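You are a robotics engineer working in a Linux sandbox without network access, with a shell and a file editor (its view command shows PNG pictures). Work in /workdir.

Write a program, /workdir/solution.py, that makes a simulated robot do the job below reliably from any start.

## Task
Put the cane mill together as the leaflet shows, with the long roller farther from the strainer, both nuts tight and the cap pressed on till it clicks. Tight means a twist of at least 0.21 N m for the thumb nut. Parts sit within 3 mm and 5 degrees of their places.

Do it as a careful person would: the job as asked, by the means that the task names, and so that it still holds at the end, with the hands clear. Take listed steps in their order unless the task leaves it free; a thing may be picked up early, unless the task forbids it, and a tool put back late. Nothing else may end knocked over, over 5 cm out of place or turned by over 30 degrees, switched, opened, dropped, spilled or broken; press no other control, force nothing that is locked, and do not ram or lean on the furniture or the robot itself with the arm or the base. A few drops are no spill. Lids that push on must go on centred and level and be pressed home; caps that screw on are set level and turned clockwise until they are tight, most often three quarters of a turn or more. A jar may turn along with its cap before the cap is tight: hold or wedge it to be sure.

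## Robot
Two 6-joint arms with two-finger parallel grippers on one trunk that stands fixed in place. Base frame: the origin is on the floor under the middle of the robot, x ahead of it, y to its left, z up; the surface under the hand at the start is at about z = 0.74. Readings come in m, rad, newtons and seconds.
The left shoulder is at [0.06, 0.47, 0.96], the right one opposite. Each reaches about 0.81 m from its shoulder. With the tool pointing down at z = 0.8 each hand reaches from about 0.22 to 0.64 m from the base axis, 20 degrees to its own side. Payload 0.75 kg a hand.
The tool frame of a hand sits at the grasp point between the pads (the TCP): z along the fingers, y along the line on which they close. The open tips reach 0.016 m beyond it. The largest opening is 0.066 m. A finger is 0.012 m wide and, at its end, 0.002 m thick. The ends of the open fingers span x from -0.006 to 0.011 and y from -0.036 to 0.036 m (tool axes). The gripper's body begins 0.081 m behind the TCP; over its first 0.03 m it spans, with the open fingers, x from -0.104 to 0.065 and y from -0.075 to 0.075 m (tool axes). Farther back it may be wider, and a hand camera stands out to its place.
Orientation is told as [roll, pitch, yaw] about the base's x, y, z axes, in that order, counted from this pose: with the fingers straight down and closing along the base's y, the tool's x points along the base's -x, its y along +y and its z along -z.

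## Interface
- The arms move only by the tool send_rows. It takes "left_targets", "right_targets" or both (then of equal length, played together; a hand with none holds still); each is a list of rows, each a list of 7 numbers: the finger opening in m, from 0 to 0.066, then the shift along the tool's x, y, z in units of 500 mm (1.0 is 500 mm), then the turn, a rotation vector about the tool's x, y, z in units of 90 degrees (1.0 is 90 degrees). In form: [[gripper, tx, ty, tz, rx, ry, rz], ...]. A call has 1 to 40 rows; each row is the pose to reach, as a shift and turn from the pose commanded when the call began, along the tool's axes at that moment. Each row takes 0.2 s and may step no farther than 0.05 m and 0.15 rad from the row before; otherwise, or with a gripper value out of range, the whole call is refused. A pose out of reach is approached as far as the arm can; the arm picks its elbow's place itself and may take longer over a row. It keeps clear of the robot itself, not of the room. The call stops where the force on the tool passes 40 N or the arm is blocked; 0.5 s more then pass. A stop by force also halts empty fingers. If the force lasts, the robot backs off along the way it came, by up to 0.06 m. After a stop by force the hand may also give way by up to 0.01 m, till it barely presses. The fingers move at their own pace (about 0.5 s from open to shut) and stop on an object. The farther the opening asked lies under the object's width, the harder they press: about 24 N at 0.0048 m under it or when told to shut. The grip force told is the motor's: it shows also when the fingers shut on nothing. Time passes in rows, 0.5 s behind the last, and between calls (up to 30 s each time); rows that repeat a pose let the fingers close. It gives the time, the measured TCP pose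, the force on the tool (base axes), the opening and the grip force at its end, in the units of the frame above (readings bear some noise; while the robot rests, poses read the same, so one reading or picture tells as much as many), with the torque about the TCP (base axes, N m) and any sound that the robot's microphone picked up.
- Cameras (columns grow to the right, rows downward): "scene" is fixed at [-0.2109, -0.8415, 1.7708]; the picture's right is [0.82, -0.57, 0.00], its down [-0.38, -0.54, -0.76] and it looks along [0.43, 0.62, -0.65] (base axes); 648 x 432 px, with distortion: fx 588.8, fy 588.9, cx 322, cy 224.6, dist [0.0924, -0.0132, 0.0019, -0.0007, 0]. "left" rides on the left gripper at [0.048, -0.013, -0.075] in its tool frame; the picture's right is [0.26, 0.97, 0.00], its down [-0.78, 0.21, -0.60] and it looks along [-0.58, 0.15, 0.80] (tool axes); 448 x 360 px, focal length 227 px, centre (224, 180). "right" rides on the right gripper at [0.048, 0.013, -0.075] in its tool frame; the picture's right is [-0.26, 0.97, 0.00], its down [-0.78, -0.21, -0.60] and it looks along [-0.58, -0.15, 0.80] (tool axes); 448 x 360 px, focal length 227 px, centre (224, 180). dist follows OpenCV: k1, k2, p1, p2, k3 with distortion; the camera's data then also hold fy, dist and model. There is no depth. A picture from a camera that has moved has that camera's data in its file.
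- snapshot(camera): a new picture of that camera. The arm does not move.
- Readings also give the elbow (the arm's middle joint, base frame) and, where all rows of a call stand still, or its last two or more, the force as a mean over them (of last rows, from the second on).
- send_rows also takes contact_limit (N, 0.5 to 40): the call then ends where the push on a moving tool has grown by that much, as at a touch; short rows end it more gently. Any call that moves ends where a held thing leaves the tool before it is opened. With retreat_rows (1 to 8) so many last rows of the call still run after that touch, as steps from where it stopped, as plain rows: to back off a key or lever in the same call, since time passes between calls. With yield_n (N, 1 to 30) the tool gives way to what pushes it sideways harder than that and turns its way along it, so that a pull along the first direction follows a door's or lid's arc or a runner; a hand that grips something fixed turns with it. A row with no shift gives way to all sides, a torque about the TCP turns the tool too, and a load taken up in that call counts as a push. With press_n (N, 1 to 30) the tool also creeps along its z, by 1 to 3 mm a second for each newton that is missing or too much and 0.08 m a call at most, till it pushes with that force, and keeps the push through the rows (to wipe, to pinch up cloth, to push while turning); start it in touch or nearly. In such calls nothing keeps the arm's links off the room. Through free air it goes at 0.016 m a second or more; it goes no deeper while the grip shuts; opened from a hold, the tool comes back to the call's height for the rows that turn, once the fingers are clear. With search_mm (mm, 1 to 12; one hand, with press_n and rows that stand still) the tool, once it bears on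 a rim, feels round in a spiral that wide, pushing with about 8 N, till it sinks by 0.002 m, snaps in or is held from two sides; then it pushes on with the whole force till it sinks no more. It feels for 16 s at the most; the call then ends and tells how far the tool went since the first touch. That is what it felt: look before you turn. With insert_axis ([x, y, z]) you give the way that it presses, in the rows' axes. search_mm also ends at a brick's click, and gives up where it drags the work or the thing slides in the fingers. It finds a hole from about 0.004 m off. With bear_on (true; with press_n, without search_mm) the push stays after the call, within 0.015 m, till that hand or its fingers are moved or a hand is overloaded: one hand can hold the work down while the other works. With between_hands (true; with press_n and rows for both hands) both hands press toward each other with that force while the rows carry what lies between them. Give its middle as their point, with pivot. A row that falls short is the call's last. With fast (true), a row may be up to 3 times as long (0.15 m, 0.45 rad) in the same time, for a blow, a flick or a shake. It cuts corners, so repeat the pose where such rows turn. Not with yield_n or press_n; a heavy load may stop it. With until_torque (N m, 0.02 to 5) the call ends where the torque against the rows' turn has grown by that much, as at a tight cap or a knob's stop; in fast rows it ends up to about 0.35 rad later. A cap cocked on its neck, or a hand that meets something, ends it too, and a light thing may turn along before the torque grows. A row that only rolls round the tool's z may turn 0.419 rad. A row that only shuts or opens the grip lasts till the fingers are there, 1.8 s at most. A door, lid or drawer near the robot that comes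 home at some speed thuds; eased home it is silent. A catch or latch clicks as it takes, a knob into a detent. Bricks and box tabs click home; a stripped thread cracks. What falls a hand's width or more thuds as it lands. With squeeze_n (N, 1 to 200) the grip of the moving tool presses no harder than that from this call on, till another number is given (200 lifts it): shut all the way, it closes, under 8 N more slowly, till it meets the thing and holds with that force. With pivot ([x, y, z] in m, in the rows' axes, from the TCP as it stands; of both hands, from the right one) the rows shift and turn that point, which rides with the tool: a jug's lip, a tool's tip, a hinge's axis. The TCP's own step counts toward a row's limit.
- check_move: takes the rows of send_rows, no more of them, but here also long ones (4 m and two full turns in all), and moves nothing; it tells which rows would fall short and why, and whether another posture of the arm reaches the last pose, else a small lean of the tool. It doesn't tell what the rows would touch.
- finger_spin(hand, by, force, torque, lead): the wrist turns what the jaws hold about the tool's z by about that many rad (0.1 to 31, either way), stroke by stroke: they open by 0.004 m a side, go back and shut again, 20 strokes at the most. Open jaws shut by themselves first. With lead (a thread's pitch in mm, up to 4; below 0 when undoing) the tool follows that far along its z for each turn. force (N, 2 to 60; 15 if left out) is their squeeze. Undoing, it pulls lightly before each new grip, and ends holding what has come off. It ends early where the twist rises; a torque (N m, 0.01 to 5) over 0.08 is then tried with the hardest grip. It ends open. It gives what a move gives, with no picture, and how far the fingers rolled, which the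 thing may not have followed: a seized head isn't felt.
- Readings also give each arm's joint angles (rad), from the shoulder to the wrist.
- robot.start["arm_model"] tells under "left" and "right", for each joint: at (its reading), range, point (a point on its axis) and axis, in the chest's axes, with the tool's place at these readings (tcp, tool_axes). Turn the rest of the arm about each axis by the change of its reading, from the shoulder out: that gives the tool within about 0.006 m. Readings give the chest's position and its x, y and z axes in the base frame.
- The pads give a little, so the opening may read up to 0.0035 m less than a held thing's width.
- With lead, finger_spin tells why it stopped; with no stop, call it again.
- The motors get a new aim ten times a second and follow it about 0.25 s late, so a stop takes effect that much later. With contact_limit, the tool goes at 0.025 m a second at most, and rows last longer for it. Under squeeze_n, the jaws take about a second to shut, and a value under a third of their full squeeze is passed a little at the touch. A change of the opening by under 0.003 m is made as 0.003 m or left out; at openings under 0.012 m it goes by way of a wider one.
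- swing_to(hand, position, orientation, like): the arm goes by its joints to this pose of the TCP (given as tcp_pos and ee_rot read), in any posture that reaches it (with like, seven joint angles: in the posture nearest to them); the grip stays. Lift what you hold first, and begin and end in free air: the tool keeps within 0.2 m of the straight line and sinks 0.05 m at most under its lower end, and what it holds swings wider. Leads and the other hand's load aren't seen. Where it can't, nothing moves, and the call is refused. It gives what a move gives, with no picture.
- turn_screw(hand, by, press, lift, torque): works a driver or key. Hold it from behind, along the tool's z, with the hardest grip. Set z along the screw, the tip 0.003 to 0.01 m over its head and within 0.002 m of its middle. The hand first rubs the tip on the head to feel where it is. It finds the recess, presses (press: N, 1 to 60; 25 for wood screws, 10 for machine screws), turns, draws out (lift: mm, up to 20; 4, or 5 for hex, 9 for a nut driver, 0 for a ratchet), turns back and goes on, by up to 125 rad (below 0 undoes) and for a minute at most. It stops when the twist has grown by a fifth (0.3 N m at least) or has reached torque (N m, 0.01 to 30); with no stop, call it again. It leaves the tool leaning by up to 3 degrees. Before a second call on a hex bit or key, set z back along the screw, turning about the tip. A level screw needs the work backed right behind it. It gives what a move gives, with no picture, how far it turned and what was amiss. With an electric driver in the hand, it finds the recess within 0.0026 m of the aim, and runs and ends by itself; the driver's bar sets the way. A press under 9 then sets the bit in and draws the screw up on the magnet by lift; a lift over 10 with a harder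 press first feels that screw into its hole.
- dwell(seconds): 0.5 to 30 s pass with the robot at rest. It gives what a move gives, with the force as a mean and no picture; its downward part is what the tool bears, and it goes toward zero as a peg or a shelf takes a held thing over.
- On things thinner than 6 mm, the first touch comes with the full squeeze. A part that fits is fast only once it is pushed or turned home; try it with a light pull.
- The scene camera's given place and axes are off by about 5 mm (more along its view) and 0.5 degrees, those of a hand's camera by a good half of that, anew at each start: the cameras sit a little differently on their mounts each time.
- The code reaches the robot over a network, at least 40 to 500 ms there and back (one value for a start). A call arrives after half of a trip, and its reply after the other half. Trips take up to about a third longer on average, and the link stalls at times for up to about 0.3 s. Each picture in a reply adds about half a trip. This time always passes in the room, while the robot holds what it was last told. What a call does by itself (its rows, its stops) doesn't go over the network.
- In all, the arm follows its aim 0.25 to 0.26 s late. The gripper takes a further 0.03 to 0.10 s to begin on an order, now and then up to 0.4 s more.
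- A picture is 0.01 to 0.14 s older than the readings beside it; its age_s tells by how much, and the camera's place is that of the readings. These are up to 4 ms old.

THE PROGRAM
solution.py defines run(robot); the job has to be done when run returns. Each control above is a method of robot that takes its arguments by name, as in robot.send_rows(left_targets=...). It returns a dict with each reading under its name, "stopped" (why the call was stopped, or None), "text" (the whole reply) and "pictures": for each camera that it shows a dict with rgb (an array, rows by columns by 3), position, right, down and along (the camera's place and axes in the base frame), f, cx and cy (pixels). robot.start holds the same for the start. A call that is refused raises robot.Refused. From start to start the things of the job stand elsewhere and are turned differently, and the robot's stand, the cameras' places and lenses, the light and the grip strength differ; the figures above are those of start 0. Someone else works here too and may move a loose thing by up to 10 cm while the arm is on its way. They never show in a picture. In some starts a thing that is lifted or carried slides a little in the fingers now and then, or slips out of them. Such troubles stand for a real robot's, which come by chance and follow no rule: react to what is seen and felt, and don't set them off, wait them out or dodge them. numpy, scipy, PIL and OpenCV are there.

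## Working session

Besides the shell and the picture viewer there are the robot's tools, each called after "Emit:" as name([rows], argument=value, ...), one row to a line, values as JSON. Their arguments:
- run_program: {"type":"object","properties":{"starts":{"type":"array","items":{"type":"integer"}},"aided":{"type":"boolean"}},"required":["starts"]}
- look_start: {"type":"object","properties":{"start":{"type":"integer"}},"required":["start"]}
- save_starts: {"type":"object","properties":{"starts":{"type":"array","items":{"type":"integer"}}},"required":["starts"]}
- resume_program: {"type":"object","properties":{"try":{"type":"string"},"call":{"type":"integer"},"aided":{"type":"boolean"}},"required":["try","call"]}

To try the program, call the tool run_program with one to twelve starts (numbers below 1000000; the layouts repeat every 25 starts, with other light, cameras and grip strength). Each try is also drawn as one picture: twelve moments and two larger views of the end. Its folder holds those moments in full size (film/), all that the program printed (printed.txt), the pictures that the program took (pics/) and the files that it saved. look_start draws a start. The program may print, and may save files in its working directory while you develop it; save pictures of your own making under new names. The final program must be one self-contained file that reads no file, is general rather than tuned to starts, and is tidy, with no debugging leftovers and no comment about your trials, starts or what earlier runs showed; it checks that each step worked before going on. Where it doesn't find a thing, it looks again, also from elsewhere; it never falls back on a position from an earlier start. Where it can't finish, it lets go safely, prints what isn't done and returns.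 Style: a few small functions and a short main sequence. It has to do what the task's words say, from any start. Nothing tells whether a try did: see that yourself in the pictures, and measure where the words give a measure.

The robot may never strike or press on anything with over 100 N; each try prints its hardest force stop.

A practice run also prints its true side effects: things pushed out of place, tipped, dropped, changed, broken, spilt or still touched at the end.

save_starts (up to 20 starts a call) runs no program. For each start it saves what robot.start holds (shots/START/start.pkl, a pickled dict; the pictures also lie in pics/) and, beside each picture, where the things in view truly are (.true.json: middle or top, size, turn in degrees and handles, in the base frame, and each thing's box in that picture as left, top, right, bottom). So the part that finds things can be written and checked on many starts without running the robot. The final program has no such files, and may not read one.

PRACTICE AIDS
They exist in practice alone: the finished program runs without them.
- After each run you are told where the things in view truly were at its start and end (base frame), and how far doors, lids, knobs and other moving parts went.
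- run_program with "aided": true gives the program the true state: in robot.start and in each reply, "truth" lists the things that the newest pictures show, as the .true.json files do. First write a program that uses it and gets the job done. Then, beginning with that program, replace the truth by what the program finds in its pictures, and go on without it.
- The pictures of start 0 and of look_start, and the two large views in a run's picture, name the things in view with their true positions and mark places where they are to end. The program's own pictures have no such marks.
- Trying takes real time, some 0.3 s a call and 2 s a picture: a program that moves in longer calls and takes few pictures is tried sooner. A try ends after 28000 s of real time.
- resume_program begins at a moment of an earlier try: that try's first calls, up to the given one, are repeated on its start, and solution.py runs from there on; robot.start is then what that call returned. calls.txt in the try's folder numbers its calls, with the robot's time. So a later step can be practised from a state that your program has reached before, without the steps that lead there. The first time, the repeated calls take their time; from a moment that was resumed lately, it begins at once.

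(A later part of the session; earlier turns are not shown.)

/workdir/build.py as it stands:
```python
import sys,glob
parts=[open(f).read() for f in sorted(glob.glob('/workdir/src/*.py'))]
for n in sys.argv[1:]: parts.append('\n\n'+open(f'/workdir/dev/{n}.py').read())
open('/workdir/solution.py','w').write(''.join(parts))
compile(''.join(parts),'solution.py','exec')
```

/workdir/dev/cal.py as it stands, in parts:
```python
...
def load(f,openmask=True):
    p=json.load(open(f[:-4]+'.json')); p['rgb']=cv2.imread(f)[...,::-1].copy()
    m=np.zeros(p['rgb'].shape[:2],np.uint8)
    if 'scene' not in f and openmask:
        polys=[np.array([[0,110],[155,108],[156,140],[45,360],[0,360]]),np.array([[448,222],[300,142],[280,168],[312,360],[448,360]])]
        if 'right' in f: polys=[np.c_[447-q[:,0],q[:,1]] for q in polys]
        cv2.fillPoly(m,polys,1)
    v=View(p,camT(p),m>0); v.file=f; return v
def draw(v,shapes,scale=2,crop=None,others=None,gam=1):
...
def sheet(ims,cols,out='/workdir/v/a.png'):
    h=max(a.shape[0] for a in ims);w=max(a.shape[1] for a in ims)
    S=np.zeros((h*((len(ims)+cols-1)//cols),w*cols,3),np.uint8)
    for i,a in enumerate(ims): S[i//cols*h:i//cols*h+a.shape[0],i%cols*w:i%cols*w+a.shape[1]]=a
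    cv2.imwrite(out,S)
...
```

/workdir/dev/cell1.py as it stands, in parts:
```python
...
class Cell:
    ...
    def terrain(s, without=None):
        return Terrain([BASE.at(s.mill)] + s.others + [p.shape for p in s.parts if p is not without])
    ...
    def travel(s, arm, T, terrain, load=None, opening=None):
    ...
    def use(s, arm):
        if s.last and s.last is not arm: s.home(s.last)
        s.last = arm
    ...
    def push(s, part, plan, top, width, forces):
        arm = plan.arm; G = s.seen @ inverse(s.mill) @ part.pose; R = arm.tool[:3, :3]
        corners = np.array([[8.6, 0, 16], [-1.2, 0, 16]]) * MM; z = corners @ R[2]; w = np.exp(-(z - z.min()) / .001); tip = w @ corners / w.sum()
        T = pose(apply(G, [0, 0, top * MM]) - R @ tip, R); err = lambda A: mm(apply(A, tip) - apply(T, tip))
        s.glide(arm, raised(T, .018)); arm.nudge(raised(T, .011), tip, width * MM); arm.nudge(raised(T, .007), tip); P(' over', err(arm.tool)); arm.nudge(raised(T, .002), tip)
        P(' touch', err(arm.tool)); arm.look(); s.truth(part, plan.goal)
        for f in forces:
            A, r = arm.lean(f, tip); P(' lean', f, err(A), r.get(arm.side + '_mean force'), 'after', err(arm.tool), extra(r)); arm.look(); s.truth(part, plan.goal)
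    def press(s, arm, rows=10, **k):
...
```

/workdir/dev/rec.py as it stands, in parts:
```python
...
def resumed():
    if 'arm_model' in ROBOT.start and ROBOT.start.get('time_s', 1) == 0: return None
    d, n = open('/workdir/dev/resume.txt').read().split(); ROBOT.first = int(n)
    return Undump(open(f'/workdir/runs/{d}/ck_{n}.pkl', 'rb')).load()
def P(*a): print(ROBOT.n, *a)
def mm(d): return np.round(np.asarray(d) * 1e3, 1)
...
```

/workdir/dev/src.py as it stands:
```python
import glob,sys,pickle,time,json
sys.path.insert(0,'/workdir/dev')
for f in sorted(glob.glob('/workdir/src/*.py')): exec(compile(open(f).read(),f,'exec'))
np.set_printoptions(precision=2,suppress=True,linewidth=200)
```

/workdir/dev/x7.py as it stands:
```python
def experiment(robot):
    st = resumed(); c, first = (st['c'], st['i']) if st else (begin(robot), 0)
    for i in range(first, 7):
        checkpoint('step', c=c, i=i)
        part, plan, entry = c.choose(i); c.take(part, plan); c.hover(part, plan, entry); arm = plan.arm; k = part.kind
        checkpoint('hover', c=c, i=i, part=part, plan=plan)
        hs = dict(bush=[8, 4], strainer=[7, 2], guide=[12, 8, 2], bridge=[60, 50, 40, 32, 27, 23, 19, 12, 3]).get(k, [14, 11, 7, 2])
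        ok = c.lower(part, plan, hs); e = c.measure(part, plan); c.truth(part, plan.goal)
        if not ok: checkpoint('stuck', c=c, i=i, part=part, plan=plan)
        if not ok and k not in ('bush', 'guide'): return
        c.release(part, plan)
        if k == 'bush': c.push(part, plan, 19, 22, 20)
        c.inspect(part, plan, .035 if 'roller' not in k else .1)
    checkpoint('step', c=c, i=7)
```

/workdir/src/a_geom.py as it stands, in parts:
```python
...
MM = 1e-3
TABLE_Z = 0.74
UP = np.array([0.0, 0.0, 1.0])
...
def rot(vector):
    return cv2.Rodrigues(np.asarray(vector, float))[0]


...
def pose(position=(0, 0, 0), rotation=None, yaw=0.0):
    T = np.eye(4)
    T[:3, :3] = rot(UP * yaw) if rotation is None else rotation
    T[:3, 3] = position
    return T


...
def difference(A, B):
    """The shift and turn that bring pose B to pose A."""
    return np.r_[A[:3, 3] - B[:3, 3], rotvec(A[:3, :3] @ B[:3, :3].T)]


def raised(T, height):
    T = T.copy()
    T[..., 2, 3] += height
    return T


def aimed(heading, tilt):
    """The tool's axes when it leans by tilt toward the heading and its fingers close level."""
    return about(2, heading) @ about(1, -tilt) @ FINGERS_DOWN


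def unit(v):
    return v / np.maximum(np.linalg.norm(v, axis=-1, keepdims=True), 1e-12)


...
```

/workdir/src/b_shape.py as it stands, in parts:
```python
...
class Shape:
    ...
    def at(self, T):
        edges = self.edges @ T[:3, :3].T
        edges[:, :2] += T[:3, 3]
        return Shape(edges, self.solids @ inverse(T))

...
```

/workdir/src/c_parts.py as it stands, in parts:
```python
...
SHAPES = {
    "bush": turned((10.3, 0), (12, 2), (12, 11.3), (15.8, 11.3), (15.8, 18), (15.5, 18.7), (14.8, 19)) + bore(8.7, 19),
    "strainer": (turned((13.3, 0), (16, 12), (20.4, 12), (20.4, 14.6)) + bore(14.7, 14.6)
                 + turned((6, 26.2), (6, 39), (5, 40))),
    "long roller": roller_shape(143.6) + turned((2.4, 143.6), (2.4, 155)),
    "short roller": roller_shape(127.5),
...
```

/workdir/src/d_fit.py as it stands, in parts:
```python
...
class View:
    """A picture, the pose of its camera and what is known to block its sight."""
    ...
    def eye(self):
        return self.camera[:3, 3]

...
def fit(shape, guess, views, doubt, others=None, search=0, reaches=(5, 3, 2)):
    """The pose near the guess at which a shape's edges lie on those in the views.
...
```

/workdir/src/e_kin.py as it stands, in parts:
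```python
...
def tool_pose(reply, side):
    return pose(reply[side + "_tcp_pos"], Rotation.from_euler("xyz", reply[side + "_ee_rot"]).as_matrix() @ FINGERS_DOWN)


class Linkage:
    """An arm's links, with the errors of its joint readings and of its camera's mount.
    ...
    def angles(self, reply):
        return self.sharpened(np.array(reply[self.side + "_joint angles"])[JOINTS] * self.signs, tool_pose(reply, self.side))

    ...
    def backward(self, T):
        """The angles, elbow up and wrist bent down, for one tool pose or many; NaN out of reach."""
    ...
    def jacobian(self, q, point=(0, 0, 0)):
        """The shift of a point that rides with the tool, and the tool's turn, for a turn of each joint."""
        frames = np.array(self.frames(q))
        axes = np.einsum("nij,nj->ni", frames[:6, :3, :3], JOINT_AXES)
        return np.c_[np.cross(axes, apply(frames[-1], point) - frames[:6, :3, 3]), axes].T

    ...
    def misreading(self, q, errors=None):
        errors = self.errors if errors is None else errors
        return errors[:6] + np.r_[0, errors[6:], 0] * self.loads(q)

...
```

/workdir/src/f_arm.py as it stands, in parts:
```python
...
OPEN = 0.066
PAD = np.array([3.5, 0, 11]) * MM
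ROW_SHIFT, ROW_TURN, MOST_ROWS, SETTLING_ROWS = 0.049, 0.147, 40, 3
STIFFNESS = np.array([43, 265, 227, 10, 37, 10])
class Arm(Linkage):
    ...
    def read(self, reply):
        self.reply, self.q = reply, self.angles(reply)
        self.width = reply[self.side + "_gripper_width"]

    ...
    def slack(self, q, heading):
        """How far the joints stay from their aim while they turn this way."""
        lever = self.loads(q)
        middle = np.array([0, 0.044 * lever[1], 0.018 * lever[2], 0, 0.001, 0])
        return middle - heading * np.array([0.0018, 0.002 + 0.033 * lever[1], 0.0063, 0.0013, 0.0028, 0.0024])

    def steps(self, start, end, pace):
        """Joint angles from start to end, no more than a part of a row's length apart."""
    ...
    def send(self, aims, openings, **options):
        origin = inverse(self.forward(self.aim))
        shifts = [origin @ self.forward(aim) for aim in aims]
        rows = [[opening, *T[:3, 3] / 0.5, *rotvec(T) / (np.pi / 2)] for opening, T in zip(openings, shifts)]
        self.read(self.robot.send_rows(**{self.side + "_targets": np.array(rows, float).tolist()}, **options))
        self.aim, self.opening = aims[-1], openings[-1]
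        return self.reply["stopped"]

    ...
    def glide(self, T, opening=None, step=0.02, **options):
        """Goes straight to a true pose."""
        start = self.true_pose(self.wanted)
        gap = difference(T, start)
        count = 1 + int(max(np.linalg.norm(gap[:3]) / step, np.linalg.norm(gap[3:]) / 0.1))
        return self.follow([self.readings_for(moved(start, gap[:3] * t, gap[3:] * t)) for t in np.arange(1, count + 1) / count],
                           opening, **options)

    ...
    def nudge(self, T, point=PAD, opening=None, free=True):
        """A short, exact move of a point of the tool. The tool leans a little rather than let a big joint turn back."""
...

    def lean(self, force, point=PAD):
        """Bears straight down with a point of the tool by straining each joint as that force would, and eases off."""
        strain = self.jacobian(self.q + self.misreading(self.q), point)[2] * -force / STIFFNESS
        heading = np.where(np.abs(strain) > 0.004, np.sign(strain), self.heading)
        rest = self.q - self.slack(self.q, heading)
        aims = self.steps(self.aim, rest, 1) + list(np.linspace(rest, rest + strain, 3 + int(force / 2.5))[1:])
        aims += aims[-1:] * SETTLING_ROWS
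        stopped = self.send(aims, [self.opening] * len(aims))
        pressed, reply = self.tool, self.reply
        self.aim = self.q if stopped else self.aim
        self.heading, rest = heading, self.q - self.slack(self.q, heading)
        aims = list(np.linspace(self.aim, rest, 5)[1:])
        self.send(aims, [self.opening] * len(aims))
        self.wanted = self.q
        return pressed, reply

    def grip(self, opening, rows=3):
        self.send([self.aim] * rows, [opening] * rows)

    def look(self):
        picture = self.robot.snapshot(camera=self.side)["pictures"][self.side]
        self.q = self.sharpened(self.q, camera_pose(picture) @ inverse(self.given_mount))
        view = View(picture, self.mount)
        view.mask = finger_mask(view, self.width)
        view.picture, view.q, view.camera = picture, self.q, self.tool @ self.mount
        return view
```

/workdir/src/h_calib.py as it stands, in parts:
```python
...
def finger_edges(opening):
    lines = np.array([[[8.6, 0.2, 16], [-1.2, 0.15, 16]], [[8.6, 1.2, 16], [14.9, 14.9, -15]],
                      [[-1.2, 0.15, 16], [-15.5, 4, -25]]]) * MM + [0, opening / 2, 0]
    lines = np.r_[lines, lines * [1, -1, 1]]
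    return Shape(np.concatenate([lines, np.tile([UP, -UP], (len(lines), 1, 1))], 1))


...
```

```bash
cd /workdir && cat > dev/lean1.py <<'E'
from fine import *
import sys
np.set_printoptions(precision=1,linewidth=220)
run,h=sys.argv[1],sys.argv[2]
L=pickle.load(open(f'/workdir/runs/{run}/log.pkl','rb')); st=pickle.load(open(f'/workdir/shots/0/start.pkl','rb'))
K=Linkage(st,h); C=None
f=lambda v:' '.join('%6.1f'%np.clip(1e3*x,-999,999) for x in v)
prev=None
for i,(n,k,r) in enumerate(L):
    if n=='send_rows' and h+'_targets' in k:
        rows=np.array(k[h+'_targets']); q=K.angles(r)
        if C is None: C=tool_pose(r,h); c0=K.backward(C); q0=q; continue
        C=C@pose(rows[-1,1:4]*.5,rot(rows[-1,4:]*np.pi/2)); c=K.backward(C)
        R=rot(UP*q[0]); J=K.jacobian(q,(8.6e-3,0,.016))
        print(i,len(rows),'cmd',f(c-c0),'| q',f(q-q0),'| e',f(q-c),'F',np.array(r[h+'_wrist_force'])@R,'T',(np.array(r[h+'_wrist_torque'])@R*10).round(1))
print(q,'\n',(R.T@J[:3])*1e3)
E
cd dev; python lean1.py 013_start0 right; cat ../runs/013_start0/calls.txt | tail -24
```

```text
3 3 cmd    0.0    0.0    0.0    0.0    0.0    0.0 | q    0.2    1.7   -0.9   -1.6   -3.0    6.5 | e    0.2    1.7   -0.9   -1.6   -3.0    6.5 F [-0.1 -0.2  1.5] T [ 0.4  1.5 -0.2]
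4 5 cmd    0.0  -57.2  -27.5   -3.4   45.3    2.8 | q   -1.0   -7.7  -20.7   -4.1   42.0    5.3 | e   -1.0   49.4    6.8   -0.7   -3.3    2.5 F [ 1.1  0.  -3. ] T [ 0.4 -1.5  0.2]
5 6 cmd    4.7   -8.7  -25.4    0.9   22.0    5.8 | q    1.8    1.9  -38.2   -5.7   33.4    7.2 | e   -3.0   10.6  -12.8   -6.6   11.4    1.4 F [-4.7 -0.6  0.6] T [0.3 1.5 0.3]
6 6 cmd   -0.6    1.3  -25.0    3.9   29.1    7.2 | q    1.2    4.5  -23.6   -4.1   23.7   14.0 | e    1.8    3.2    1.3   -8.0   -5.4    6.8 F [-0.8  1.3  1.7] T [0.4 1.  0.4]
7 5 cmd   -1.7    9.8  -24.3    5.9   16.9   -4.2 | q   -1.0   11.2  -30.4    0.5   24.5    1.4 | e    0.7    1.4   -6.1   -5.4    7.6    5.7 F [-7.5 -0.1  4.1] T [-0.4  1.2 -0.2]
9 8 cmd   -2.6   27.4  -13.1   -2.9   33.1   -4.9 | q   -2.0    8.7  -16.5    0.5   18.1    1.9 | e    0.6  -18.7   -3.4    3.4  -15.0    6.8 F [-4.3  0.9  8.3] T [ 0.1 -1.9  0. ]
10 4 cmd   -2.7    7.6    1.7    3.2   16.4   -3.7 | q   -1.8   10.7  -17.5    0.4   17.0    2.1 | e    0.9    3.1  -19.2   -2.8    0.7    5.9 F [ 7.1  0.6 11.2] T [-0.2  1.3  0.2]
12 10 cmd   -3.4   38.2    8.1   -8.6   36.4   -6.7 | q   -0.5    8.5  -14.5   -4.1   28.7    0.1 | e    2.9  -29.7  -22.5    4.5   -7.7    6.9 F [-5.1  1.2 13.1] T [ 0.1 -1.8 -0.7]
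13 4 cmd   -1.2    7.4    3.7   -1.4   27.0   -5.5 | q   -1.1    6.1   -9.1   -3.2   23.8   -1.8 | e    0.1   -1.3  -12.8   -1.8   -3.2    3.7 F [10.   0.1 12.2] T [0.3 2.2 0. ]
15 12 cmd   -2.7   46.9   28.2  -19.5   48.3   -9.5 | q    1.7   -0.9    4.3  -12.5   17.9   -0.6 | e    4.4  -47.9  -23.9    7.0  -30.4    8.9 F [13.5  2.7 21.3] T [ 0.  -2.7 -0.7]
16 4 cmd    1.1   -1.6   21.7   -9.7   16.5   -6.2 | q    1.4   -5.0   13.2  -11.7   13.0   -3.3 | e    0.3   -3.3   -8.5   -2.0   -3.5    3.0 F [ 5.7  0.6 11.9] T [-0.6  1.2 -0.4]
18 15 cmd   -0.3   56.8   59.1  -33.6   50.9  -10.3 | q    4.3   -9.7   20.9  -21.2   18.4   -6.7 | e    4.6  -66.5  -38.2   12.4  -32.5    3.7 F [11.   1.1 26.4] T [ 0.6 -3.3 -0.1]
19 4 cmd    3.6  -10.1   37.8  -18.4   17.3  -12.4 | q    3.7  -11.4   24.6  -21.0   16.4   -7.3 | e    0.1   -1.3  -13.2   -2.6   -0.9    5.0 F [ 8.9 -0.1 12.1] T [-0.6  2.3  0.1]
21 7 cmd    1.7  -75.4  -84.7  -19.4  150.6   -2.5 | q    2.7  -32.3  -66.8  -20.3  138.2   -2.7 | e    0.9   43.1   17.9   -0.9  -12.4   -0.2 F [ 3.4 -1.3 -2.9] T [-0.1 -1.3  0.1]
[ 0.9  1.   0.6  0.   1.3 -0.2] 
 [[  -3.1 -113.2 -216.5    0.1 -210.6   -1.5]
 [ 635.2   -0.     0.   209.6    1.1    8.5]
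 [   0.  -635.2 -347.3    3.1  -47.3   -0.2]]
45 94.6 s snapshot
46 96.4 s send_rows
47 98.2 s send_rows
48 98.5 s snapshot
49 100.2 s send_rows
50 102.0 s send_rows
51 104.0 s send_rows
52 106.0 s send_rows
53 107.8 s send_rows
54 108.1 s snapshot
55 110.7 s send_rows
56 112.2 s send_rows
57 112.5 s snapshot
58 115.5 s send_rows
59 117.1 s send_rows
60 117.4 s snapshot
61 120.7 s send_rows
62 122.3 s send_rows
63 122.6 s snapshot
64 126.5 s send_rows
65 128.1 s send_rows
66 128.4 s snapshot
67 130.8 s send_rows
68 131.1 s snapshot
```

```bash
cd /workdir && python - <<'E'
import re
s=open('src/f_arm.py').read()
a=s.index('    def lean('); b=s.index('    def grip(')
s=s[:a]+'''    def lean(self, force, point=PAD, sways=()):
        """Bears straight down with a point of the tool by straining each joint as that force would, and eases off.

        Meanwhile the wrist sways that point by these level shifts.
        """
        J = self.jacobian(self.q + self.misreading(self.q), point)
        strain = J[2] * -force / STIFFNESS * [1, 1, 0.85, 1, 0.8, 0]
        self.heading = np.where(np.abs(strain) > 0.004, np.sign(strain), self.heading)
        rest = self.q - self.slack(self.q, self.heading)
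        aims = self.steps(self.aim, rest, 1) + list(np.linspace(rest, rest + strain, 3 + int(force / 4))[1:])
        for sway in sways:
            turn = np.zeros(6)
            turn[3:5] = np.linalg.solve(J[:2, 3:5], sway[:2])
            aims += list(np.linspace(aims[-1], rest + strain + turn, 4)[1:]) + [rest + strain + turn]
        aims += aims[-1:] * SETTLING_ROWS
        stopped = self.send(aims, [self.opening] * len(aims))
        pressed, reply = self.tool, self.reply
        self.aim = self.q if stopped else self.aim
        aims = list(np.linspace(self.aim, self.q - self.slack(self.q, self.heading), 4)[1:])
        self.send(aims, [self.opening] * len(aims))
        self.wanted = self.q
        return pressed, reply

'''+s[b:]
open('src/f_arm.py','w').write(s)
s=open('dev/cell1.py').read()
s=s.replace('''        for f in forces:
            A, r = arm.lean(f, tip);''','''        d = unit(np.cross(R[:, 1], UP)); d *= np.sign(d @ (T[:3, 3] - arm.shoulder))
        for f, *sw in forces:
            A, r = arm.lean(f, tip, [d * x * MM for x in sw]);''')
open('dev/cell1.py','w').write(s)
s=open('dev/x7.py').read()
s=s.replace("c.push(part, plan, 19, 22, 20)","c.push(part, plan, 19, 21, [(14, 6, -6, 3, 0), (22, 6, -6, 3, 0)])").replace("range(first, 7)","range(first, 2)")
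open('dev/x7.py','w').write(s)
E
python build.py rec world cell1 x7
```

```text
(no output)
```

Emit:
run_program(starts=[0,1,2], aided=true)

```text
start 0: the program ran to its end; ended at 190 s after 98 calls; force stops 2, the hardest at 40 N; side effects: none; picture: runs/014_start0/film.png
truly, at the start (base frame, m): bronze bush middle [0.279, 0.368, 0.75], turned 166.0 degrees; bronze bush middle [0.26, 0.181, 0.75], turned 149.0 degrees; bronze bush middle [0.309, 0.099, 0.75], turned -133.0 degrees; bronze bush middle [0.314, -0.17, 0.75], turned 37.0 degrees; juice strainer middle [0.602, 0.102, 0.76], turned 83.0 degrees; feed guide middle [0.264, -0.047, 0.78], turned -53.0 degrees; long roller middle [0.364, 0.448, 0.818], turned 58.0 degrees; mill gear middle [0.473, -0.22, 0.751], turned 153.0 degrees; short roller middle [0.476, 0.466, 0.804], turned -76.0 degrees; mill gear middle [0.312, -0.312, 0.751], turned -151.0 degrees; mill bridge middle [0.447, 0.295, 0.745], turned -90.0 degrees; mill crank middle [0.483, -0.418, 0.769], turned -38.0 degrees; thumb nut middle [0.35, 0.249, 0.748], turned -100.0 degrees; thumb nut middle [0.598, -0.006, 0.748], turned -81.0 degrees; shaft cap middle [0.482, -0.304, 0.748], turned 124.0 degrees; cane mill base middle [0.452, 0.0, 0.82], turned -90.0 degrees
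truly, at the end (base frame, m): bronze bush middle [0.279, 0.368, 0.75], turned 166.0 degrees; bronze bush middle [0.26, 0.181, 0.75], turned 149.0 degrees; bronze bush middle [0.469, -0.027, 0.797], turned 149.0 degrees; bronze bush middle [0.47, 0.026, 0.797], turned 0.0 degrees; juice strainer middle [0.602, 0.102, 0.76], turned 83.0 degrees; feed guide middle [0.264, -0.047, 0.78], turned -53.0 degrees; long roller middle [0.364, 0.448, 0.818], turned 58.0 degrees; mill gear middle [0.473, -0.22, 0.751], turned 153.0 degrees; short roller middle [0.476, 0.466, 0.804], turned -76.0 degrees; mill gear middle [0.312, -0.312, 0.751], turned -151.0 degrees; mill bridge middle [0.447, 0.295, 0.745], turned -90.0 degrees; mill crank middle [0.483, -0.418, 0.769], turned -38.0 degrees; thumb nut middle [0.35, 0.249, 0.748], turned -100.0 degrees; thumb nut middle [0.598, -0.006, 0.748], turned -81.0 degrees; shaft cap middle [0.482, -0.304, 0.748], turned 124.0 degrees; cane mill base middle [0.452, 0.0, 0.82], turned -90.0 degrees
6 132 w 31.1
43  hand [ -0.1   0.4   0.3   2.2 -40.7  -0.2] f 0.65 132 w 31.1
43  mill [0.3 0.5 1.5] f 0.75 ERR [  1.7  -0.1  24.8  34.2 -17.8  -1.9] 
45  mill [0.4 0.4 1.3] f 0.74 ERR [ 0.7 -1.8 20.1  6.2 -5.2  0.9] 
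49  servo [[0.3, 0.6, 17.1], [-0.2, 0.6, 15.3], [-0.4, 0.4, 14.8], [0.2, 0.4, 14.9]]
49 #ck hover
50  lower [(8, [1.2, 1.8, 11.5])] [-1.5, -2.2, 0.7]
51  mill [0.4 0.6 1.7] f 0.74 ERR [ 2.   1.7 10.5  7.1 -1.8  7.3] 
51   TRUTH [0.472, 0.028, 0.808] 0.0 2 [0.798, 0.818]
51 #ck stuck
55  over [0.1 0.2 8.5]
56  touch [0.7 0.9 5.8]
57   TRUTH [0.469, 0.027, 0.802] 0.0 2 [0.791, 0.812]
59  lean 14 [-2.1 -5.5 -0.1] [2.47, 3.51, 22.68] after [-2.  -5.7 -0. ] []
60   TRUTH [0.47, 0.026, 0.797] 0.0 0 [0.787, 0.806]
62  lean 22 [-3.5 -8.6  0.1] None after [-3.4 -8.5  0.2] ['stopped in row 18 (right hand): the force on the tool passed its limit at 40 N (the readings are from after the stop); the commanded pose is now the measured one']
63   TRUTH [0.47, 0.026, 0.797] 0.0 0 [0.787, 0.806]
65  placed [ -0.3  -0.5   0.5  34.  -21.1   6. ] f 0.77 0.79
65   TRUTH [0.47, 0.026, 0.797] 0.0 0 [0.787, 0.806]
65 #ck step
65 ===== 1 bush right [ 1.   0.3 28. ] w 0.0315
67  see [  3.9  -0.    2.8   3.3   1.5 -10.9] f 0.55 152
69  see [-0.6  0.2  0.2  1.5 -1.2 -0.3] f 0.64 160
71  grasp err [ 1.1 -0.3 -1.3 -4.7  0.9 -1.8] width 31.1
73  hand [ -1.8  -0.5   1.4   3.4 -40.3  -1.8] f 0.70 128 w 31.1
76  mill [-0.1  0.8  1. ] f 0.60 ERR [-1.3 -2.8 20.1 -5.7 16.3 -3.9] 
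78  mill [0.5 0.6 0.8] f 0.59 ERR [-0.3 -0.2 16.2  1.1  8.2  3.4] 
81  servo [[-0.4, -0.1, 16.1], [0.8, 0.2, 15.8], [-0.4, -0.3, 12.9]]
81 #ck hover
83  lower [(8, [-0.6, 0.2, 8.0]), (4, [-0.5, 0.3, 5.8])] [2.1, 2.9, 0.7]
84  mill [0.1 0.9 1.1] f 0.61 ERR [-0.2  0.3  5.5  4.1 -5.   6. ] 
84   TRUTH [0.47, -0.027, 0.803] 150.0 1 [0.793, 0.813]
88  over [0.6 0.5 9.2]
89  touch [ 1.4 -0.1  6.1]
90   TRUTH [0.47, -0.027, 0.802] 150.0 4 [0.791, 0.813]
92  lean 14 [-6.5 -1.2  0.8] [5.63, 2.02, 23.99] after [-6.4 -1.4  0.9] []
93   TRUTH [0.469, -0.027, 0.797] 150.0 4 [0.787, 0.808]
95  lean 22 [-7.6 -3.7  0.7] None after [-7.5 -4.1  1. ] ['stopped in row 18 (right hand): the force on the tool passed its limit at 40 N (the readings are from after the stop); the commanded pose is now the measured one']
96   TRUTH [0.469, -0.027, 0.797] 149.0 3 [0.787, 0.808]
98  placed [ -0.9  -0.1   0.9   1.7 -49.   -5.8] f 0.67 0.80
98   TRUTH [0.469, -0.027, 0.797] 149.0 3 [0.787, 0.808]
98 #ck step
calls 98 real s 174 cpu 7

start 1: the program ran to its end; ended at 172 s after 99 calls; force stops 1, the hardest at 40 N; side effects: none; picture: runs/014_start1/film.png
truly, at the start (base frame, m): bronze bush middle [0.405, -0.154, 0.75], turned -21.0 degrees; bronze bush middle [0.348, 0.16, 0.75], turned -15.0 degrees; bronze bush middle [0.349, -0.108, 0.75], turned -161.0 degrees; bronze bush middle [0.349, -0.165, 0.75], turned -8.0 degrees; juice strainer middle [0.337, -0.023, 0.76], turned -158.0 degrees; feed guide middle [0.355, 0.055, 0.78], turned 176.0 degrees; long roller middle [0.412, 0.306, 0.818], turned -33.0 degrees; mill gear middle [0.662, -0.142, 0.751], turned 153.0 degrees; short roller middle [0.634, 0.138, 0.804], turned -169.0 degrees; mill gear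 middle [0.659, -0.27, 0.751], turned 125.0 degrees; mill bridge middle [0.421, 0.437, 0.745], turned 162.0 degrees; mill crank middle [0.331, -0.307, 0.769], turned -68.0 degrees; thumb nut middle [0.408, 0.224, 0.748], turned 14.0 degrees; thumb nut middle [0.581, -0.351, 0.748], turned -102.0 degrees; shaft cap middle [0.525, -0.296, 0.748], turned 61.0 degrees; cane mill base middle [0.502, 0.0, 0.82], turned -90.0 degrees
truly, at the end (base frame, m): bronze bush middle [0.52, 0.027, 0.797], turned 29.0 degrees; bronze bush middle [0.349, 0.123, 0.75], turned 86.0 degrees; bronze bush middle [0.349, -0.165, 0.75], turned -8.0 degrees; feed guide middle [0.355, 0.055, 0.78], turned 176.0 degrees; long roller middle [0.412, 0.306, 0.818], turned -33.0 degrees; mill gear middle [0.662, -0.142, 0.751], turned 153.0 degrees; short roller middle [0.634, 0.138, 0.804], turned -169.0 degrees; mill gear middle [0.659, -0.27, 0.751], turned 125.0 degrees; mill bridge middle [0.421, 0.437, 0.745], turned 162.0 degrees; mill crank middle [0.331, -0.307, 0.769], turned -68.0 degrees; thumb nut middle [0.408, 0.224, 0.748], turned 14.0 degrees; thumb nut middle [0.581, -0.351, 0.748], turned -102.0 degrees; shaft cap middle [0.525, -0.296, 0.748], turned 61.0 degrees; cane mill base middle [0.502, 0.0, 0.82], turned -90.0 degrees; roller holder middle [0.58, 0.275, 0.752], turned -90.0 degrees; leaflet middle [0.83, -0.116, 0.873], turned -87.0 degrees
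4  see [-1.9 -3.2  0.5 -1.1 -2.7 -8.7] f 0.61 152
36  see [ 1.  -0.9 -1.1 -2.1 -4.8  1.2] f 0.57 154
38  grasp err [-0.9 -1.2 -0.9 -6.6  0.5  2.5] width 30.2
40  hand [ -1.2  -0.9   1.8   4.3 -33.5  -1.4] f 0.68 124 w 30.2
43  mill [0.1 0.6 1. ] f 0.69 ERR [-0.2 -1.7 21.6 -3.9  9.4 -5.7] 
45  mill [0.3 0.6 1.2] f 0.69 ERR [-0.2 -0.3 16.7  1.5  2.2  2.4] 
47  servo [[0.4, 0.5, 16.9], [-0.6, -0.1, 14.7]]
47 #ck hover
49  lower [(8, [-1.3, -0.6, 8.0]), (4, [-0.3, 0.0, 5.1])] [-1.1, -2.1, 1.2]
50  mill [0.4 0.4 1.3] f 0.66 ERR [ 0.3  0.7  5.3  1.  -7.5  2. ] 
50   TRUTH [0.519, 0.027, 0.803] 29.0 2 [0.793, 0.813]
54  over [ 0.1 -0.3  8.4]
55  touch [2.4 0.9 5.9]
56   TRUTH [0.52, 0.027, 0.802] 29.0 4 [0.791, 0.813]
58  lean 14 [-2.6 -3.5 -0.5] [0.21, -0.74, 21.9] after [-2.9 -3.5 -0.1] []
59   TRUTH [0.519, 0.027, 0.797] 29.0 0 [0.787, 0.806]
61  lean 22 [-4.5 -5.   0.7] None after [-5.  -5.5  0.8] ['stopped in row 10 (right hand): the force on the tool passed its limit at 40 N (the readings are from after the stop); the commanded pose is now the measured one']
62   TRUTH [0.519, 0.027, 0.797] 29.0 0 [0.787, 0.806]
64  placed [ -0.8  -0.2   0.6  21.  -30.3  -1.2] f 0.74 0.74
64   TRUTH [0.519, 0.027, 0.797] 29.0 0 [0.787, 0.806]
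64 #ck step
64 ===== 1 bush left [ 1.   0.2 28. ] w 0.0315
67  see [ 7.5 -0.2  1.1 -1.2  2.5  2.5] f 0.61 161
69  see [-0.6  0.9  0.3 -4.2  2.5 -1.4] f 0.63 167
71  grasp err [ 0.9  0.1  0.2 -1.   1.8  0.1] width 0.0
73  hand [-1.   0.4 -0.  -0.5  4.2  0.3] f 0.17 60 w 0.0
76  mill [-1.2  1.6  0.3] f 0.61 ERR [ 1.7 -4.9 26.9  4.9  6.5 -6.3] 
78  mill [-1.7  1.6  0.8] f 0.57 ERR [-0.8  0.4 17.5 16.  18.   4. ] 
83  servo [[-1.1, 1.2, 15.2], [1.2, -0.5, 16.0], [-0.6, -0.3, 13.0], [-0.6, -0.5, 12.6], [0.1, 0.5, 12.2]]
83 #ck hover
84  lower [(8, [2.1, -0.5, 12.2])] [2.7, -2.9, 1.9]
85  mill [-1.4  1.6  0.7] f 0.56 ERR [ 2.7 -1.  13.   9.8  5.  -1. ] 
85   TRUTH [0.519, 0.027, 0.797] 29.0 0 [0.787, 0.806]
85 #ck stuck
89  over [ 0.8 -1.7 11. ]
90  touch [-1.  -0.2 -2.4]
91   TRUTH [0.519, 0.027, 0.797] 29.0 0 [0.787, 0.806]
93  lean 14 [-11.7   9.9 -16.1] [-13.15, 14.04, 17.89] after [-13.8  12.1 -16.7] []
94   TRUTH [0.519, 0.027, 0.797] 29.0 0 [0.787, 0.806]
96  lean 22 [-22.9  21.4 -27.4] [5.28, -4.01, 26.99] after [-23.2  21.4 -27.5] []
97   TRUTH [0.519, 0.027, 0.797] 29.0 0 [0.787, 0.806]
99  placed [-0.3 -0.2 -4.   8.5 -6.3  3.3] f 0.53 0.30
99   TRUTH [0.52, 0.027, 0.797] 29.0 0 [0.787, 0.806]
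99 #ck step
calls 99 real s 149 cpu 7

start 2: the program ran to its end; ended at 193 s after 99 calls; force stops 2, the hardest at 44 N; side effects: none; picture: runs/014_start2/film.png
truly, at the start (base frame, m): bronze bush middle [0.348, -0.088, 0.75], turned -27.0 degrees; bronze bush middle [0.443, 0.436, 0.75], turned -141.0 degrees; bronze bush middle [0.342, -0.367, 0.75], turned -78.0 degrees; bronze bush middle [0.289, -0.174, 0.75], turned 141.0 degrees; juice strainer middle [0.464, -0.304, 0.76], turned 133.0 degrees; feed guide middle [0.379, 0.049, 0.78], turned -107.0 degrees; long roller middle [0.48, 0.278, 0.818], turned -22.0 degrees; mill gear middle [0.665, -0.224, 0.751], turned -86.0 degrees; short roller middle [0.637, -0.048, 0.804], turned 104.0 degrees; mill gear middle [0.582, -0.244, 0.751], turned -179.0 degrees; mill bridge middle [0.434, 0.277, 0.745], turned 94.0 degrees; mill crank middle [0.533, -0.46, 0.769], turned -22.0 degrees; thumb nut middle [0.354, 0.155, 0.748], turned 42.0 degrees; thumb nut middle [0.35, -0.248, 0.748], turned 105.0 degrees; shaft cap middle [0.532, -0.175, 0.748], turned 171.0 degrees; cane mill base middle [0.502, 0.0, 0.82], turned -90.0 degrees
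truly, at the end (base frame, m): bronze bush middle [0.519, 0.027, 0.797], turned 0.0 degrees; bronze bush middle [0.36, 0.392, 0.75], turned -147.0 degrees; bronze bush middle [0.342, -0.367, 0.75], turned -78.0 degrees; bronze bush middle [0.289, -0.174, 0.75], turned 141.0 degrees; juice strainer middle [0.464, -0.304, 0.76], turned 133.0 degrees; feed guide middle [0.379, 0.049, 0.78], turned -107.0 degrees; long roller middle [0.48, 0.278, 0.818], turned -22.0 degrees; mill gear middle [0.665, -0.224, 0.751], turned -86.0 degrees; short roller middle [0.637, -0.048, 0.804], turned 104.0 degrees; mill gear middle [0.582, -0.244, 0.751], turned -179.0 degrees; mill bridge middle [0.434, 0.277, 0.745], turned 94.0 degrees; mill crank middle [0.533, -0.46, 0.769], turned -22.0 degrees; thumb nut middle [0.35, -0.248, 0.748], turned 105.0 degrees; shaft cap middle [0.532, -0.175, 0.748], turned 171.0 degrees; cane mill base middle [0.502, 0.0, 0.82], turned -90.0 degrees; roller holder middle [0.58, 0.275, 0.752], turned -90.0 degrees
127 w 31.1
43  mill [0.6 0.2 1.6] f 0.63 ERR [ 1.5 -0.1 23.3 -5.9  9.   1.4] 
45  mill [0.7 0.  1.3] f 0.63 ERR [-0.6  1.3 21.3 -8.2 13.3  2.4] 
51  servo [[0.8, -0.0, 18.4], [-1.2, -0.5, 14.0], [-0.9, -0.4, 12.4], [1.3, -0.6, 12.8], [-1.5, -0.0, 11.5], [0.1, 0.3, 12.5]]
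51 #ck hover
53  lower [(8, [1.2, 0.2, 8.3]), (4, [2.0, 0.9, 7.9])] [-1.5, 0.0, 4.9]
54  mill [1.1 0.2 1.4] f 0.68 ERR [ 2.2  1.2  7.6  4.6 -7.5  1.8] 
54   TRUTH [0.521, 0.027, 0.805] 1.0 1 [0.795, 0.815]
54 #ck stuck
58  over [ 0.7 -0.4  6.4]
59  touch [0.6 1.1 5.6]
60   TRUTH [0.519, 0.027, 0.8] 0.0 6 [0.789, 0.812]
62  lean 14 [ 1.  -8.1 -5.4] [4.28, -1.66, 13.51] after [ 1.1 -8.2 -6.3] []
63   TRUTH [0.519, 0.027, 0.797] 0.0 1 [0.787, 0.806]
65  lean 22 [  0.3 -11.   -8.8] None after [  0.8 -11.5  -9.2] ['stopped in row 17 (right hand): the force on the tool passed its limit at 41 N (the readings are from after the stop); the commanded pose is now the measured one']
66   TRUTH [0.519, 0.027, 0.797] 0.0 1 [0.787, 0.806]
68  placed [ -1.1  -0.1   0.5  16.  -34.3  20.2] f 0.71 0.67
68   TRUTH [0.519, 0.027, 0.797] 0.0 1 [0.787, 0.806]
68 #ck step
68 ===== 1 bush left [ 1.   0.2 28. ] w 0.0315
71  see [-16.3  -2.4   1.5   0.   -0.3   0.6] f 0.02 140
73  see [-1.  -0.6  0.1  0.1 -0.   0.1] f 0.02 168
75  grasp err [-1.2  0.8  1.   2.5 -2.7 -1.2] width 0.0
77  hand [ 1.   0.3  0.1  0.2 -2.4 -0.1] f 0.01 95 w 0.0
80  mill [-1.3 -1.7 -0. ] f 0.68 ERR [-3.   3.9 19.8 11.8  5.3 -1.2] 
82  mill [-1.4 -1.9  0.1] f 0.66 ERR [-1.9  0.9 16.3  8.6  7.7 -0.4] 
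83  servo [[0.4, 0.3, 13.4]]
83 #ck hover
84  lower [(8, [0.4, -0.7, 11.2])] [-4.1, 2.6, 1.3]
85  hand [-0.6  1.3 -0.5  3.6 13.6 -1.7] f 0.16 90 w 0.0
85  mill [-1.1 -2.1  0.2] f 0.63 ERR [ 0.8 -0.7 12.1  9.8  6.  -7. ] 
85   TRUTH [0.519, 0.027, 0.797] 0.0 1 [0.787, 0.806]
85 #ck stuck
89  over [-2.9  0.8  3.4]
90  touch [ 1.6 -0.   4.1]
91   TRUTH [0.519, 0.027, 0.797] 0.0 1 [0.787, 0.806]
93  lean 14 [-2.4  8.7 -8.5] [5.03, -5.7, 16.14] after [-2.5  8.8 -8.3] []
94   TRUTH [0.519, 0.027, 0.797] 0.0 1 [0.787, 0.806]
96  lean 22 [-10.2  20.8 -11.7] None after [-10.   20.4 -10. ] ['stopped in row 23 (left hand): the force on the tool passed its limit at 44 N (the readings are from after the stop); the commanded pose is now the measured one']
97   TRUTH [0.519, 0.027, 0.797] 0.0 1 [0.787, 0.806]
99  placed [ -0.8  -0.4  -2.5   8.3 -25.5  11.6] f 0.72 0.30
99   TRUTH [0.519, 0.027, 0.797] 0.0 1 [0.787, 0.806]
99 #ck step
calls 99 real s 158 cpu 7
```

```bash
cd /workdir; ls runs/014_start1/pics | grep png | tail -12; grep -n "" runs/014_start1/calls.txt | sed -n 64,76p; python - <<'E'
import pickle
L=pickle.load(open('/workdir/runs/014_start1/log.pkl','rb'))
for i in range(64,78):
    n,k,r=L[i]; print(i,n,r.get('stopped'),r.get('left_gripper_width'),[ (t['centre'],t['yaw'],t['tilt']) for t in r.get('truth',[]) if 'bush' in t['name'] and t['centre'][1]>.08], [l for l in r['text'].split('\n') if 'sound' in l or 'hear' in l])
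E
```

```text
078_right.png
081_right.png
085_left.png
087_left.png
092_left.png
096_left.png
098_left.png
106_left.png
113_left.png
117_left.png
120_left.png
123_left.png
64:64 109.2 s snapshot
65:65 114.7 s send_rows
66:66 120.6 s send_rows
67:67 120.7 s snapshot
68:68 122.3 s send_rows
69:69 122.4 s snapshot
70:70 124.6 s send_rows
71:71 126.2 s send_rows
72:72 128.1 s send_rows
73:73 128.2 s snapshot
74:74 134.2 s send_rows
75:75 136.0 s send_rows
76:76 136.1 s snapshot
64 snapshot None None [([0.348, 0.16, 0.75], -15.0, 0)] []
65 send_rows None 0.0661 [([0.348, 0.16, 0.75], -15.0, 0)] []
66 send_rows None 0.0661 [([0.348, 0.16, 0.75], -15.0, 0)] []
67 snapshot None None [([0.348, 0.16, 0.75], -15.0, 0)] []
68 send_rows None 0.043 [([0.348, 0.16, 0.75], -15.0, 0)] []
69 snapshot None None [([0.348, 0.16, 0.75], -15.0, 0)] []
70 send_rows None 0.043 [([0.348, 0.16, 0.75], -15.0, 0)] []
71 send_rows None 0.0 [([0.349, 0.123, 0.75], 86.0, 0)] []
72 send_rows None 0.0 [([0.349, 0.123, 0.75], 86.0, 0)] []
73 snapshot None None [([0.349, 0.123, 0.75], 86.0, 0)] []
74 send_rows None 0.0 [([0.349, 0.123, 0.75], 86.0, 0)] []
75 send_rows None 0.0 [([0.349, 0.123, 0.75], 86.0, 0)] []
76 snapshot None None [([0.349, 0.123, 0.75], 86.0, 0)] []
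77 send_rows None 0.0 [([0.349, 0.123, 0.75], 86.0, 0)] []
```

```bash
cd /workdir && python - <<'E'
import pickle,sys
L=pickle.load(open('/workdir/runs/014_start1/log.pkl','rb'))
for i in range(64,76):
    n,k,r=L[i]; print(i,n,{c:round(p.get('age_s',0),2) for c,p in r['pictures'].items()})
print(L[71][2]['text'][-900:])
exec(open('dev/cal.py').read()); exec(open('src/c_parts.py').read())
V=pickle.load(open('runs/014_start1/views.pkl','rb')); ims=[]
for d in V:
    if 66<d['call']<74:
        v=View(d['picture'],d['camera'] if d['what']!='hand' else d['mount'],d['mask']); ims.append(draw(v,[SHAPES[d['kind']].at(d['T'])],1))
sheet(ims,3)
E
```

```text
64 snapshot {'right': 0.12}
65 send_rows {}
66 send_rows {}
67 snapshot {'left': 0.11}
68 send_rows {}
69 snapshot {'left': 0.1}
70 send_rows {}
71 send_rows {}
72 send_rows {}
73 snapshot {'left': 0.11}
74 send_rows {}
75 send_rows {}
26.2
left_tcp_pos: [0.3613, 0.1687, 0.7792]
left_ee_rot: [-0.032, -0.541, -1.754]
left_wrist_force: [-2.9, 2.4, 2.0]
left_mean force: [-2.98, 2.16, 2.27]
left_wrist_torque: [-0.02, 0.13, -0.06]
left_gripper_width: 0.0
left_gripper_force: 17.6
left_joint angles: [0.553, 0.525, 0.0, 1.965, 0.894, 0.681, -1.932]
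left_elbow: [0.2319, 0.3639, 1.19]
right_tcp_pos: [0.3038, -0.443, 1.079]
right_ee_rot: [0.028, -0.22, -0.038]
right_wrist_force: [2.0, 1.0, 0.3]
right_mean force: [2.69, 0.61, 0.3]
right_wrist_torque: [-0.01, -0.09, 0.02]
right_gripper_width: 0.0661
right_gripper_force: 0.1
right_joint angles: [0.115, -0.522, 0.0, 2.011, -0.007, 1.429, 0.15]
right_elbow: [-0.0369, -0.4809, 1.2499]
left joints allow a turn about the tool's z of: [1.047, -4.887]
chest position: [-0.0001, 0.0002, 0.96]
chest axes: [[1.0, 0.0, 0.0], [0.0, 1.0, 0.0], [0.0, 0.0, 1.0]]
stops so far: 1, the hardest at 40 N
```

View /workdir/v/a.png

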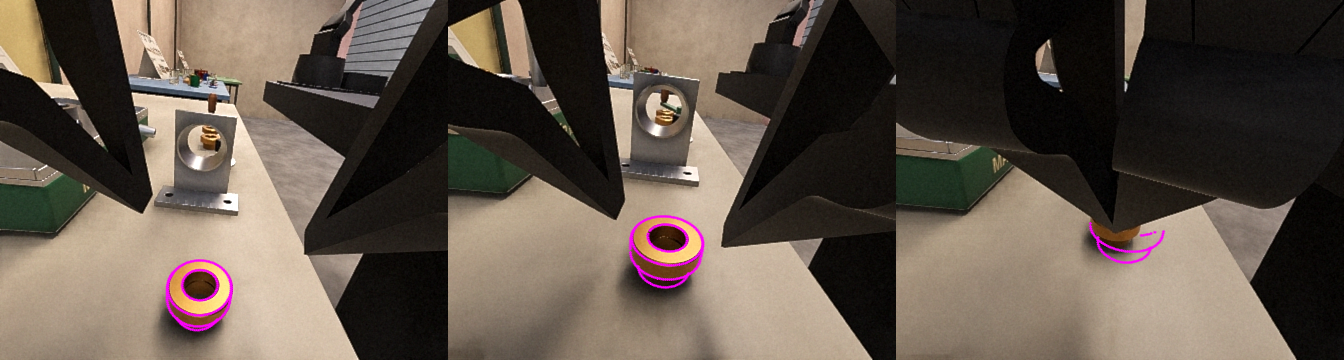

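```bash
cd /workdir && grep "#ck" runs/014_start1/printed.txt | head -3; cat > dev/x10.py <<'E'
def experiment(robot):
    st = resumed(); c = st['c']; arm = c.arms[0]; c.use(arm)
    part = min((p for p in c.parts if p.kind == 'bush'), key=lambda p: np.linalg.norm(p.pose[:2, 3] - [.348, .16]))
    head = np.radians(-60)
    for tilt, offs in ((28, (0, 0, 0, 2, 4, 6, 8, -2, -4, -6)), (0, (0, 3, 6, -3, -6))):
        R = aimed(head, np.radians(tilt)); fwd = rot(UP * head)[:, 0]; t = np.radians(tilt)
        def tool(off): return pose(np.r_[part.pose[:2, 3], TABLE_Z + .0085 + .005 * (np.cos(t) + np.sin(t))] + fwd * off * MM - R @ PAD, R)
        c.travel(arm, raised(tool(0), .04), c.terrain(), opening=OPEN)
        for off in offs:
            c.glide(arm, raised(tool(off), .02), .046)
            v = arm.look(); tr = lambda: min((t for t in robot.truth if 'bush' in t['name']), key=lambda t: np.linalg.norm(t['centre'] - part.pose[:3, 3]))
            part.pose = pose([*tr()['centre'][:2], TABLE_Z])
            part.pose, f, n = fit(SHAPES['bush'], part.pose, [v], [.006, .006, .003, .008, .008, .03], search=25, reaches=(6, 4, 3, 2))
            c.glide(arm, raised(tool(off), .008)); arm.nudge(tool(off)); a = tr(); e = difference(arm.tool, tool(0)); arm.grip(0, 5); b = tr()
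            Rh = rot(UP * head); P(tilt, off, 'f %.2f' % f, 'err', mm(e[:3] @ Rh), 'w', mm(arm.width), 'moved', mm((np.array(b['centre']) - a['centre']) @ Rh), b['yaw'] - a['yaw'], b['tilt'])
            arm.grip(.046, 3)
E
python build.py rec world cell1 x10; echo "014_start1 32" > dev/resume.txt
```

```text
32 #ck step
47 #ck hover
64 #ck step
```

Emit:
resume_program(try="014_start1", call=32, aided=true)

```text
start 1: the program ran to its end; ended at 198 s after 92 calls; force stops 0; side effects: none; picture: runs/015_start1/film.png
truly, at the start (base frame, m): bronze bush middle [0.405, -0.154, 0.75], turned -21.0 degrees; bronze bush middle [0.348, 0.16, 0.75], turned -15.0 degrees; bronze bush middle [0.349, -0.108, 0.75], turned -161.0 degrees; bronze bush middle [0.349, -0.165, 0.75], turned -8.0 degrees; juice strainer middle [0.337, -0.023, 0.76], turned -158.0 degrees; feed guide middle [0.355, 0.055, 0.78], turned 176.0 degrees; long roller middle [0.412, 0.306, 0.818], turned -33.0 degrees; mill gear middle [0.662, -0.142, 0.751], turned 153.0 degrees; short roller middle [0.634, 0.138, 0.804], turned -169.0 degrees; mill gear middle [0.659, -0.27, 0.751], turned 125.0 degrees; mill bridge middle [0.421, 0.437, 0.745], turned 162.0 degrees; mill crank middle [0.331, -0.307, 0.769], turned -68.0 degrees; thumb nut middle [0.408, 0.224, 0.748], turned 14.0 degrees; thumb nut middle [0.581, -0.351, 0.748], turned -102.0 degrees; shaft cap middle [0.525, -0.296, 0.748], turned 61.0 degrees; cane mill base middle [0.502, 0.0, 0.82], turned -90.0 degrees
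truly, at the end (base frame, m): bronze bush middle [0.405, -0.154, 0.75], turned -21.0 degrees; bronze bush middle [0.36, 0.194, 0.75], turned -140.0 degrees; bronze bush middle [0.349, -0.165, 0.75], turned -8.0 degrees; juice strainer middle [0.337, -0.023, 0.76], turned -158.0 degrees; feed guide middle [0.355, 0.055, 0.78], turned 176.0 degrees; long roller middle [0.412, 0.306, 0.818], turned -33.0 degrees; mill gear middle [0.662, -0.142, 0.751], turned 153.0 degrees; short roller middle [0.634, 0.138, 0.804], turned -169.0 degrees; mill gear middle [0.659, -0.27, 0.751], turned 125.0 degrees; mill bridge middle [0.421, 0.437, 0.745], turned 162.0 degrees; mill crank middle [0.331, -0.307, 0.769], turned -68.0 degrees; thumb nut middle [0.408, 0.224, 0.748], turned 14.0 degrees; thumb nut middle [0.581, -0.351, 0.748], turned -102.0 degrees; shaft cap middle [0.525, -0.296, 0.748], turned 61.0 degrees; roller holder middle [0.58, 0.275, 0.752], turned -90.0 degrees; cane mill base middle [0.502, 0.0, 0.82], turned -90.0 degrees
38 28 0 f 0.71 err [ 0.2 -0.   0.2] w 29.9 moved [0.6 3.1 0. ] 0.0 2
44 28 0 f 0.64 err [0.9 0.6 0.6] w 29.9 moved [0.6 3.1 0. ] 0.0 1
50 28 0 f 0.62 err [ 0.9 -0.1  0.8] w 29.9 moved [0.5 0.9 0. ] 0.0 1
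56 28 2 f 0.67 err [ 1.7  0.4 -0.7] w 30.1 moved [0.1 2.2 0. ] 0.0 1
62 28 4 f 0.67 err [ 4.   0.1 -1.3] w 30.2 moved [-0.4  1.4  0. ] 0.0 1
68 28 6 f 0.68 err [ 5.9  0.4 -0.2] w 30.2 moved [0.1 2.2 0. ] 0.0 1
74 28 8 f 0.69 err [8.9 0.8 0.1] w 30.1 moved [0.1 2.2 0. ] 0.0 0
80 28 -2 f 0.61 err [-0.9  1.4  0.3] w 29.9 moved [0.6 3.1 0. ] 0.0 0
86 28 -4 f 0.62 err [-4.3  1.  -0.5] w 30.1 moved [0.1 2.2 0. ] -1.0 1
92 28 -6 f 0.65 err [-6. -0. -0.] w 0.0 moved [12.7  1.9  0. ] -14.0 0
99 0 0 f 0.81 err [-0.7  0.1  0.5] w 31.0 moved [0.5 0.9 0. ] 0.0 1
105 0 3 f 0.73 err [ 4.7 -0.   0.6] w 31.0 moved [0.5 0.9 0. ] 0.0 0
111 0 6 f 0.69 err [9.2 1.1 2.4] w 0.0 moved [-41.7  -0.2   0. ] -109.0 0
117 0 -3 f 0.70 err [-2.2  0.6  3.7] w 30.2 moved [0.5 0.9 0. ] 1.0 0
123 0 -6 f 0.73 err [-5.7  0.2  0.2] w 29.9 moved [-0.4  1.4  0. ] -1.0 1
calls 124 real s 88 cpu 1
```

```bash
cd /workdir; cat > dev/fm.py <<'E'
exec(open('/workdir/dev/src.py').read()); exec(open('/workdir/dev/cal.py').read().split('np.set_printoptions(precision=2,suppress=True,linewidth=200)')[1])
ims=[]
for run,h in (('014_start1','left'),('014_start1','right'),('014_start2','left')):
    st=pickle.load(open(f'/workdir/shots/{run[-1]}/start.pkl','rb')); K=Linkage(st,h)
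    fs=sorted(glob.glob(f'/workdir/runs/{run}/pics/*_{h}.png'))[1:8]
    ps=[]
    for f in fs:
        p=json.load(open(f[:-4]+'.json')); p['rgb']=cv2.imread(f)[...,::-1].copy(); ps.append(p)
    views=[View(p,K.given_mount) for p in ps]
    T,found,_=fit(finger_edges(OPEN),np.eye(4),views,[0.003]*3+[0.004]*3,search=16,reaches=(8,6,4,2))
    print(run,h,difference(T,np.eye(4))*1e3,found)
    med=dict(ps[0]); med['rgb']=np.mean([p['rgb'] for p in ps],0).astype(np.uint8)
    ims.append(draw(View(med,K.given_mount),[finger_edges(OPEN).at(T)],2,gam=.6)[200:640,130:800])
sheet(ims,2)
E
python dev/fm.py
```

```text
014_start1 left [  2.7   -2.79   0.97   1.03   0.16 -11.59] 0.6628559264629145
014_start1 right [-0.28 -1.9   2.89 -2.06  5.1  -5.07] 0.8985388884989896
014_start2 left [ 1.76 -0.1   0.87  2.46 -2.34  0.77] 0.9130821263138303
```

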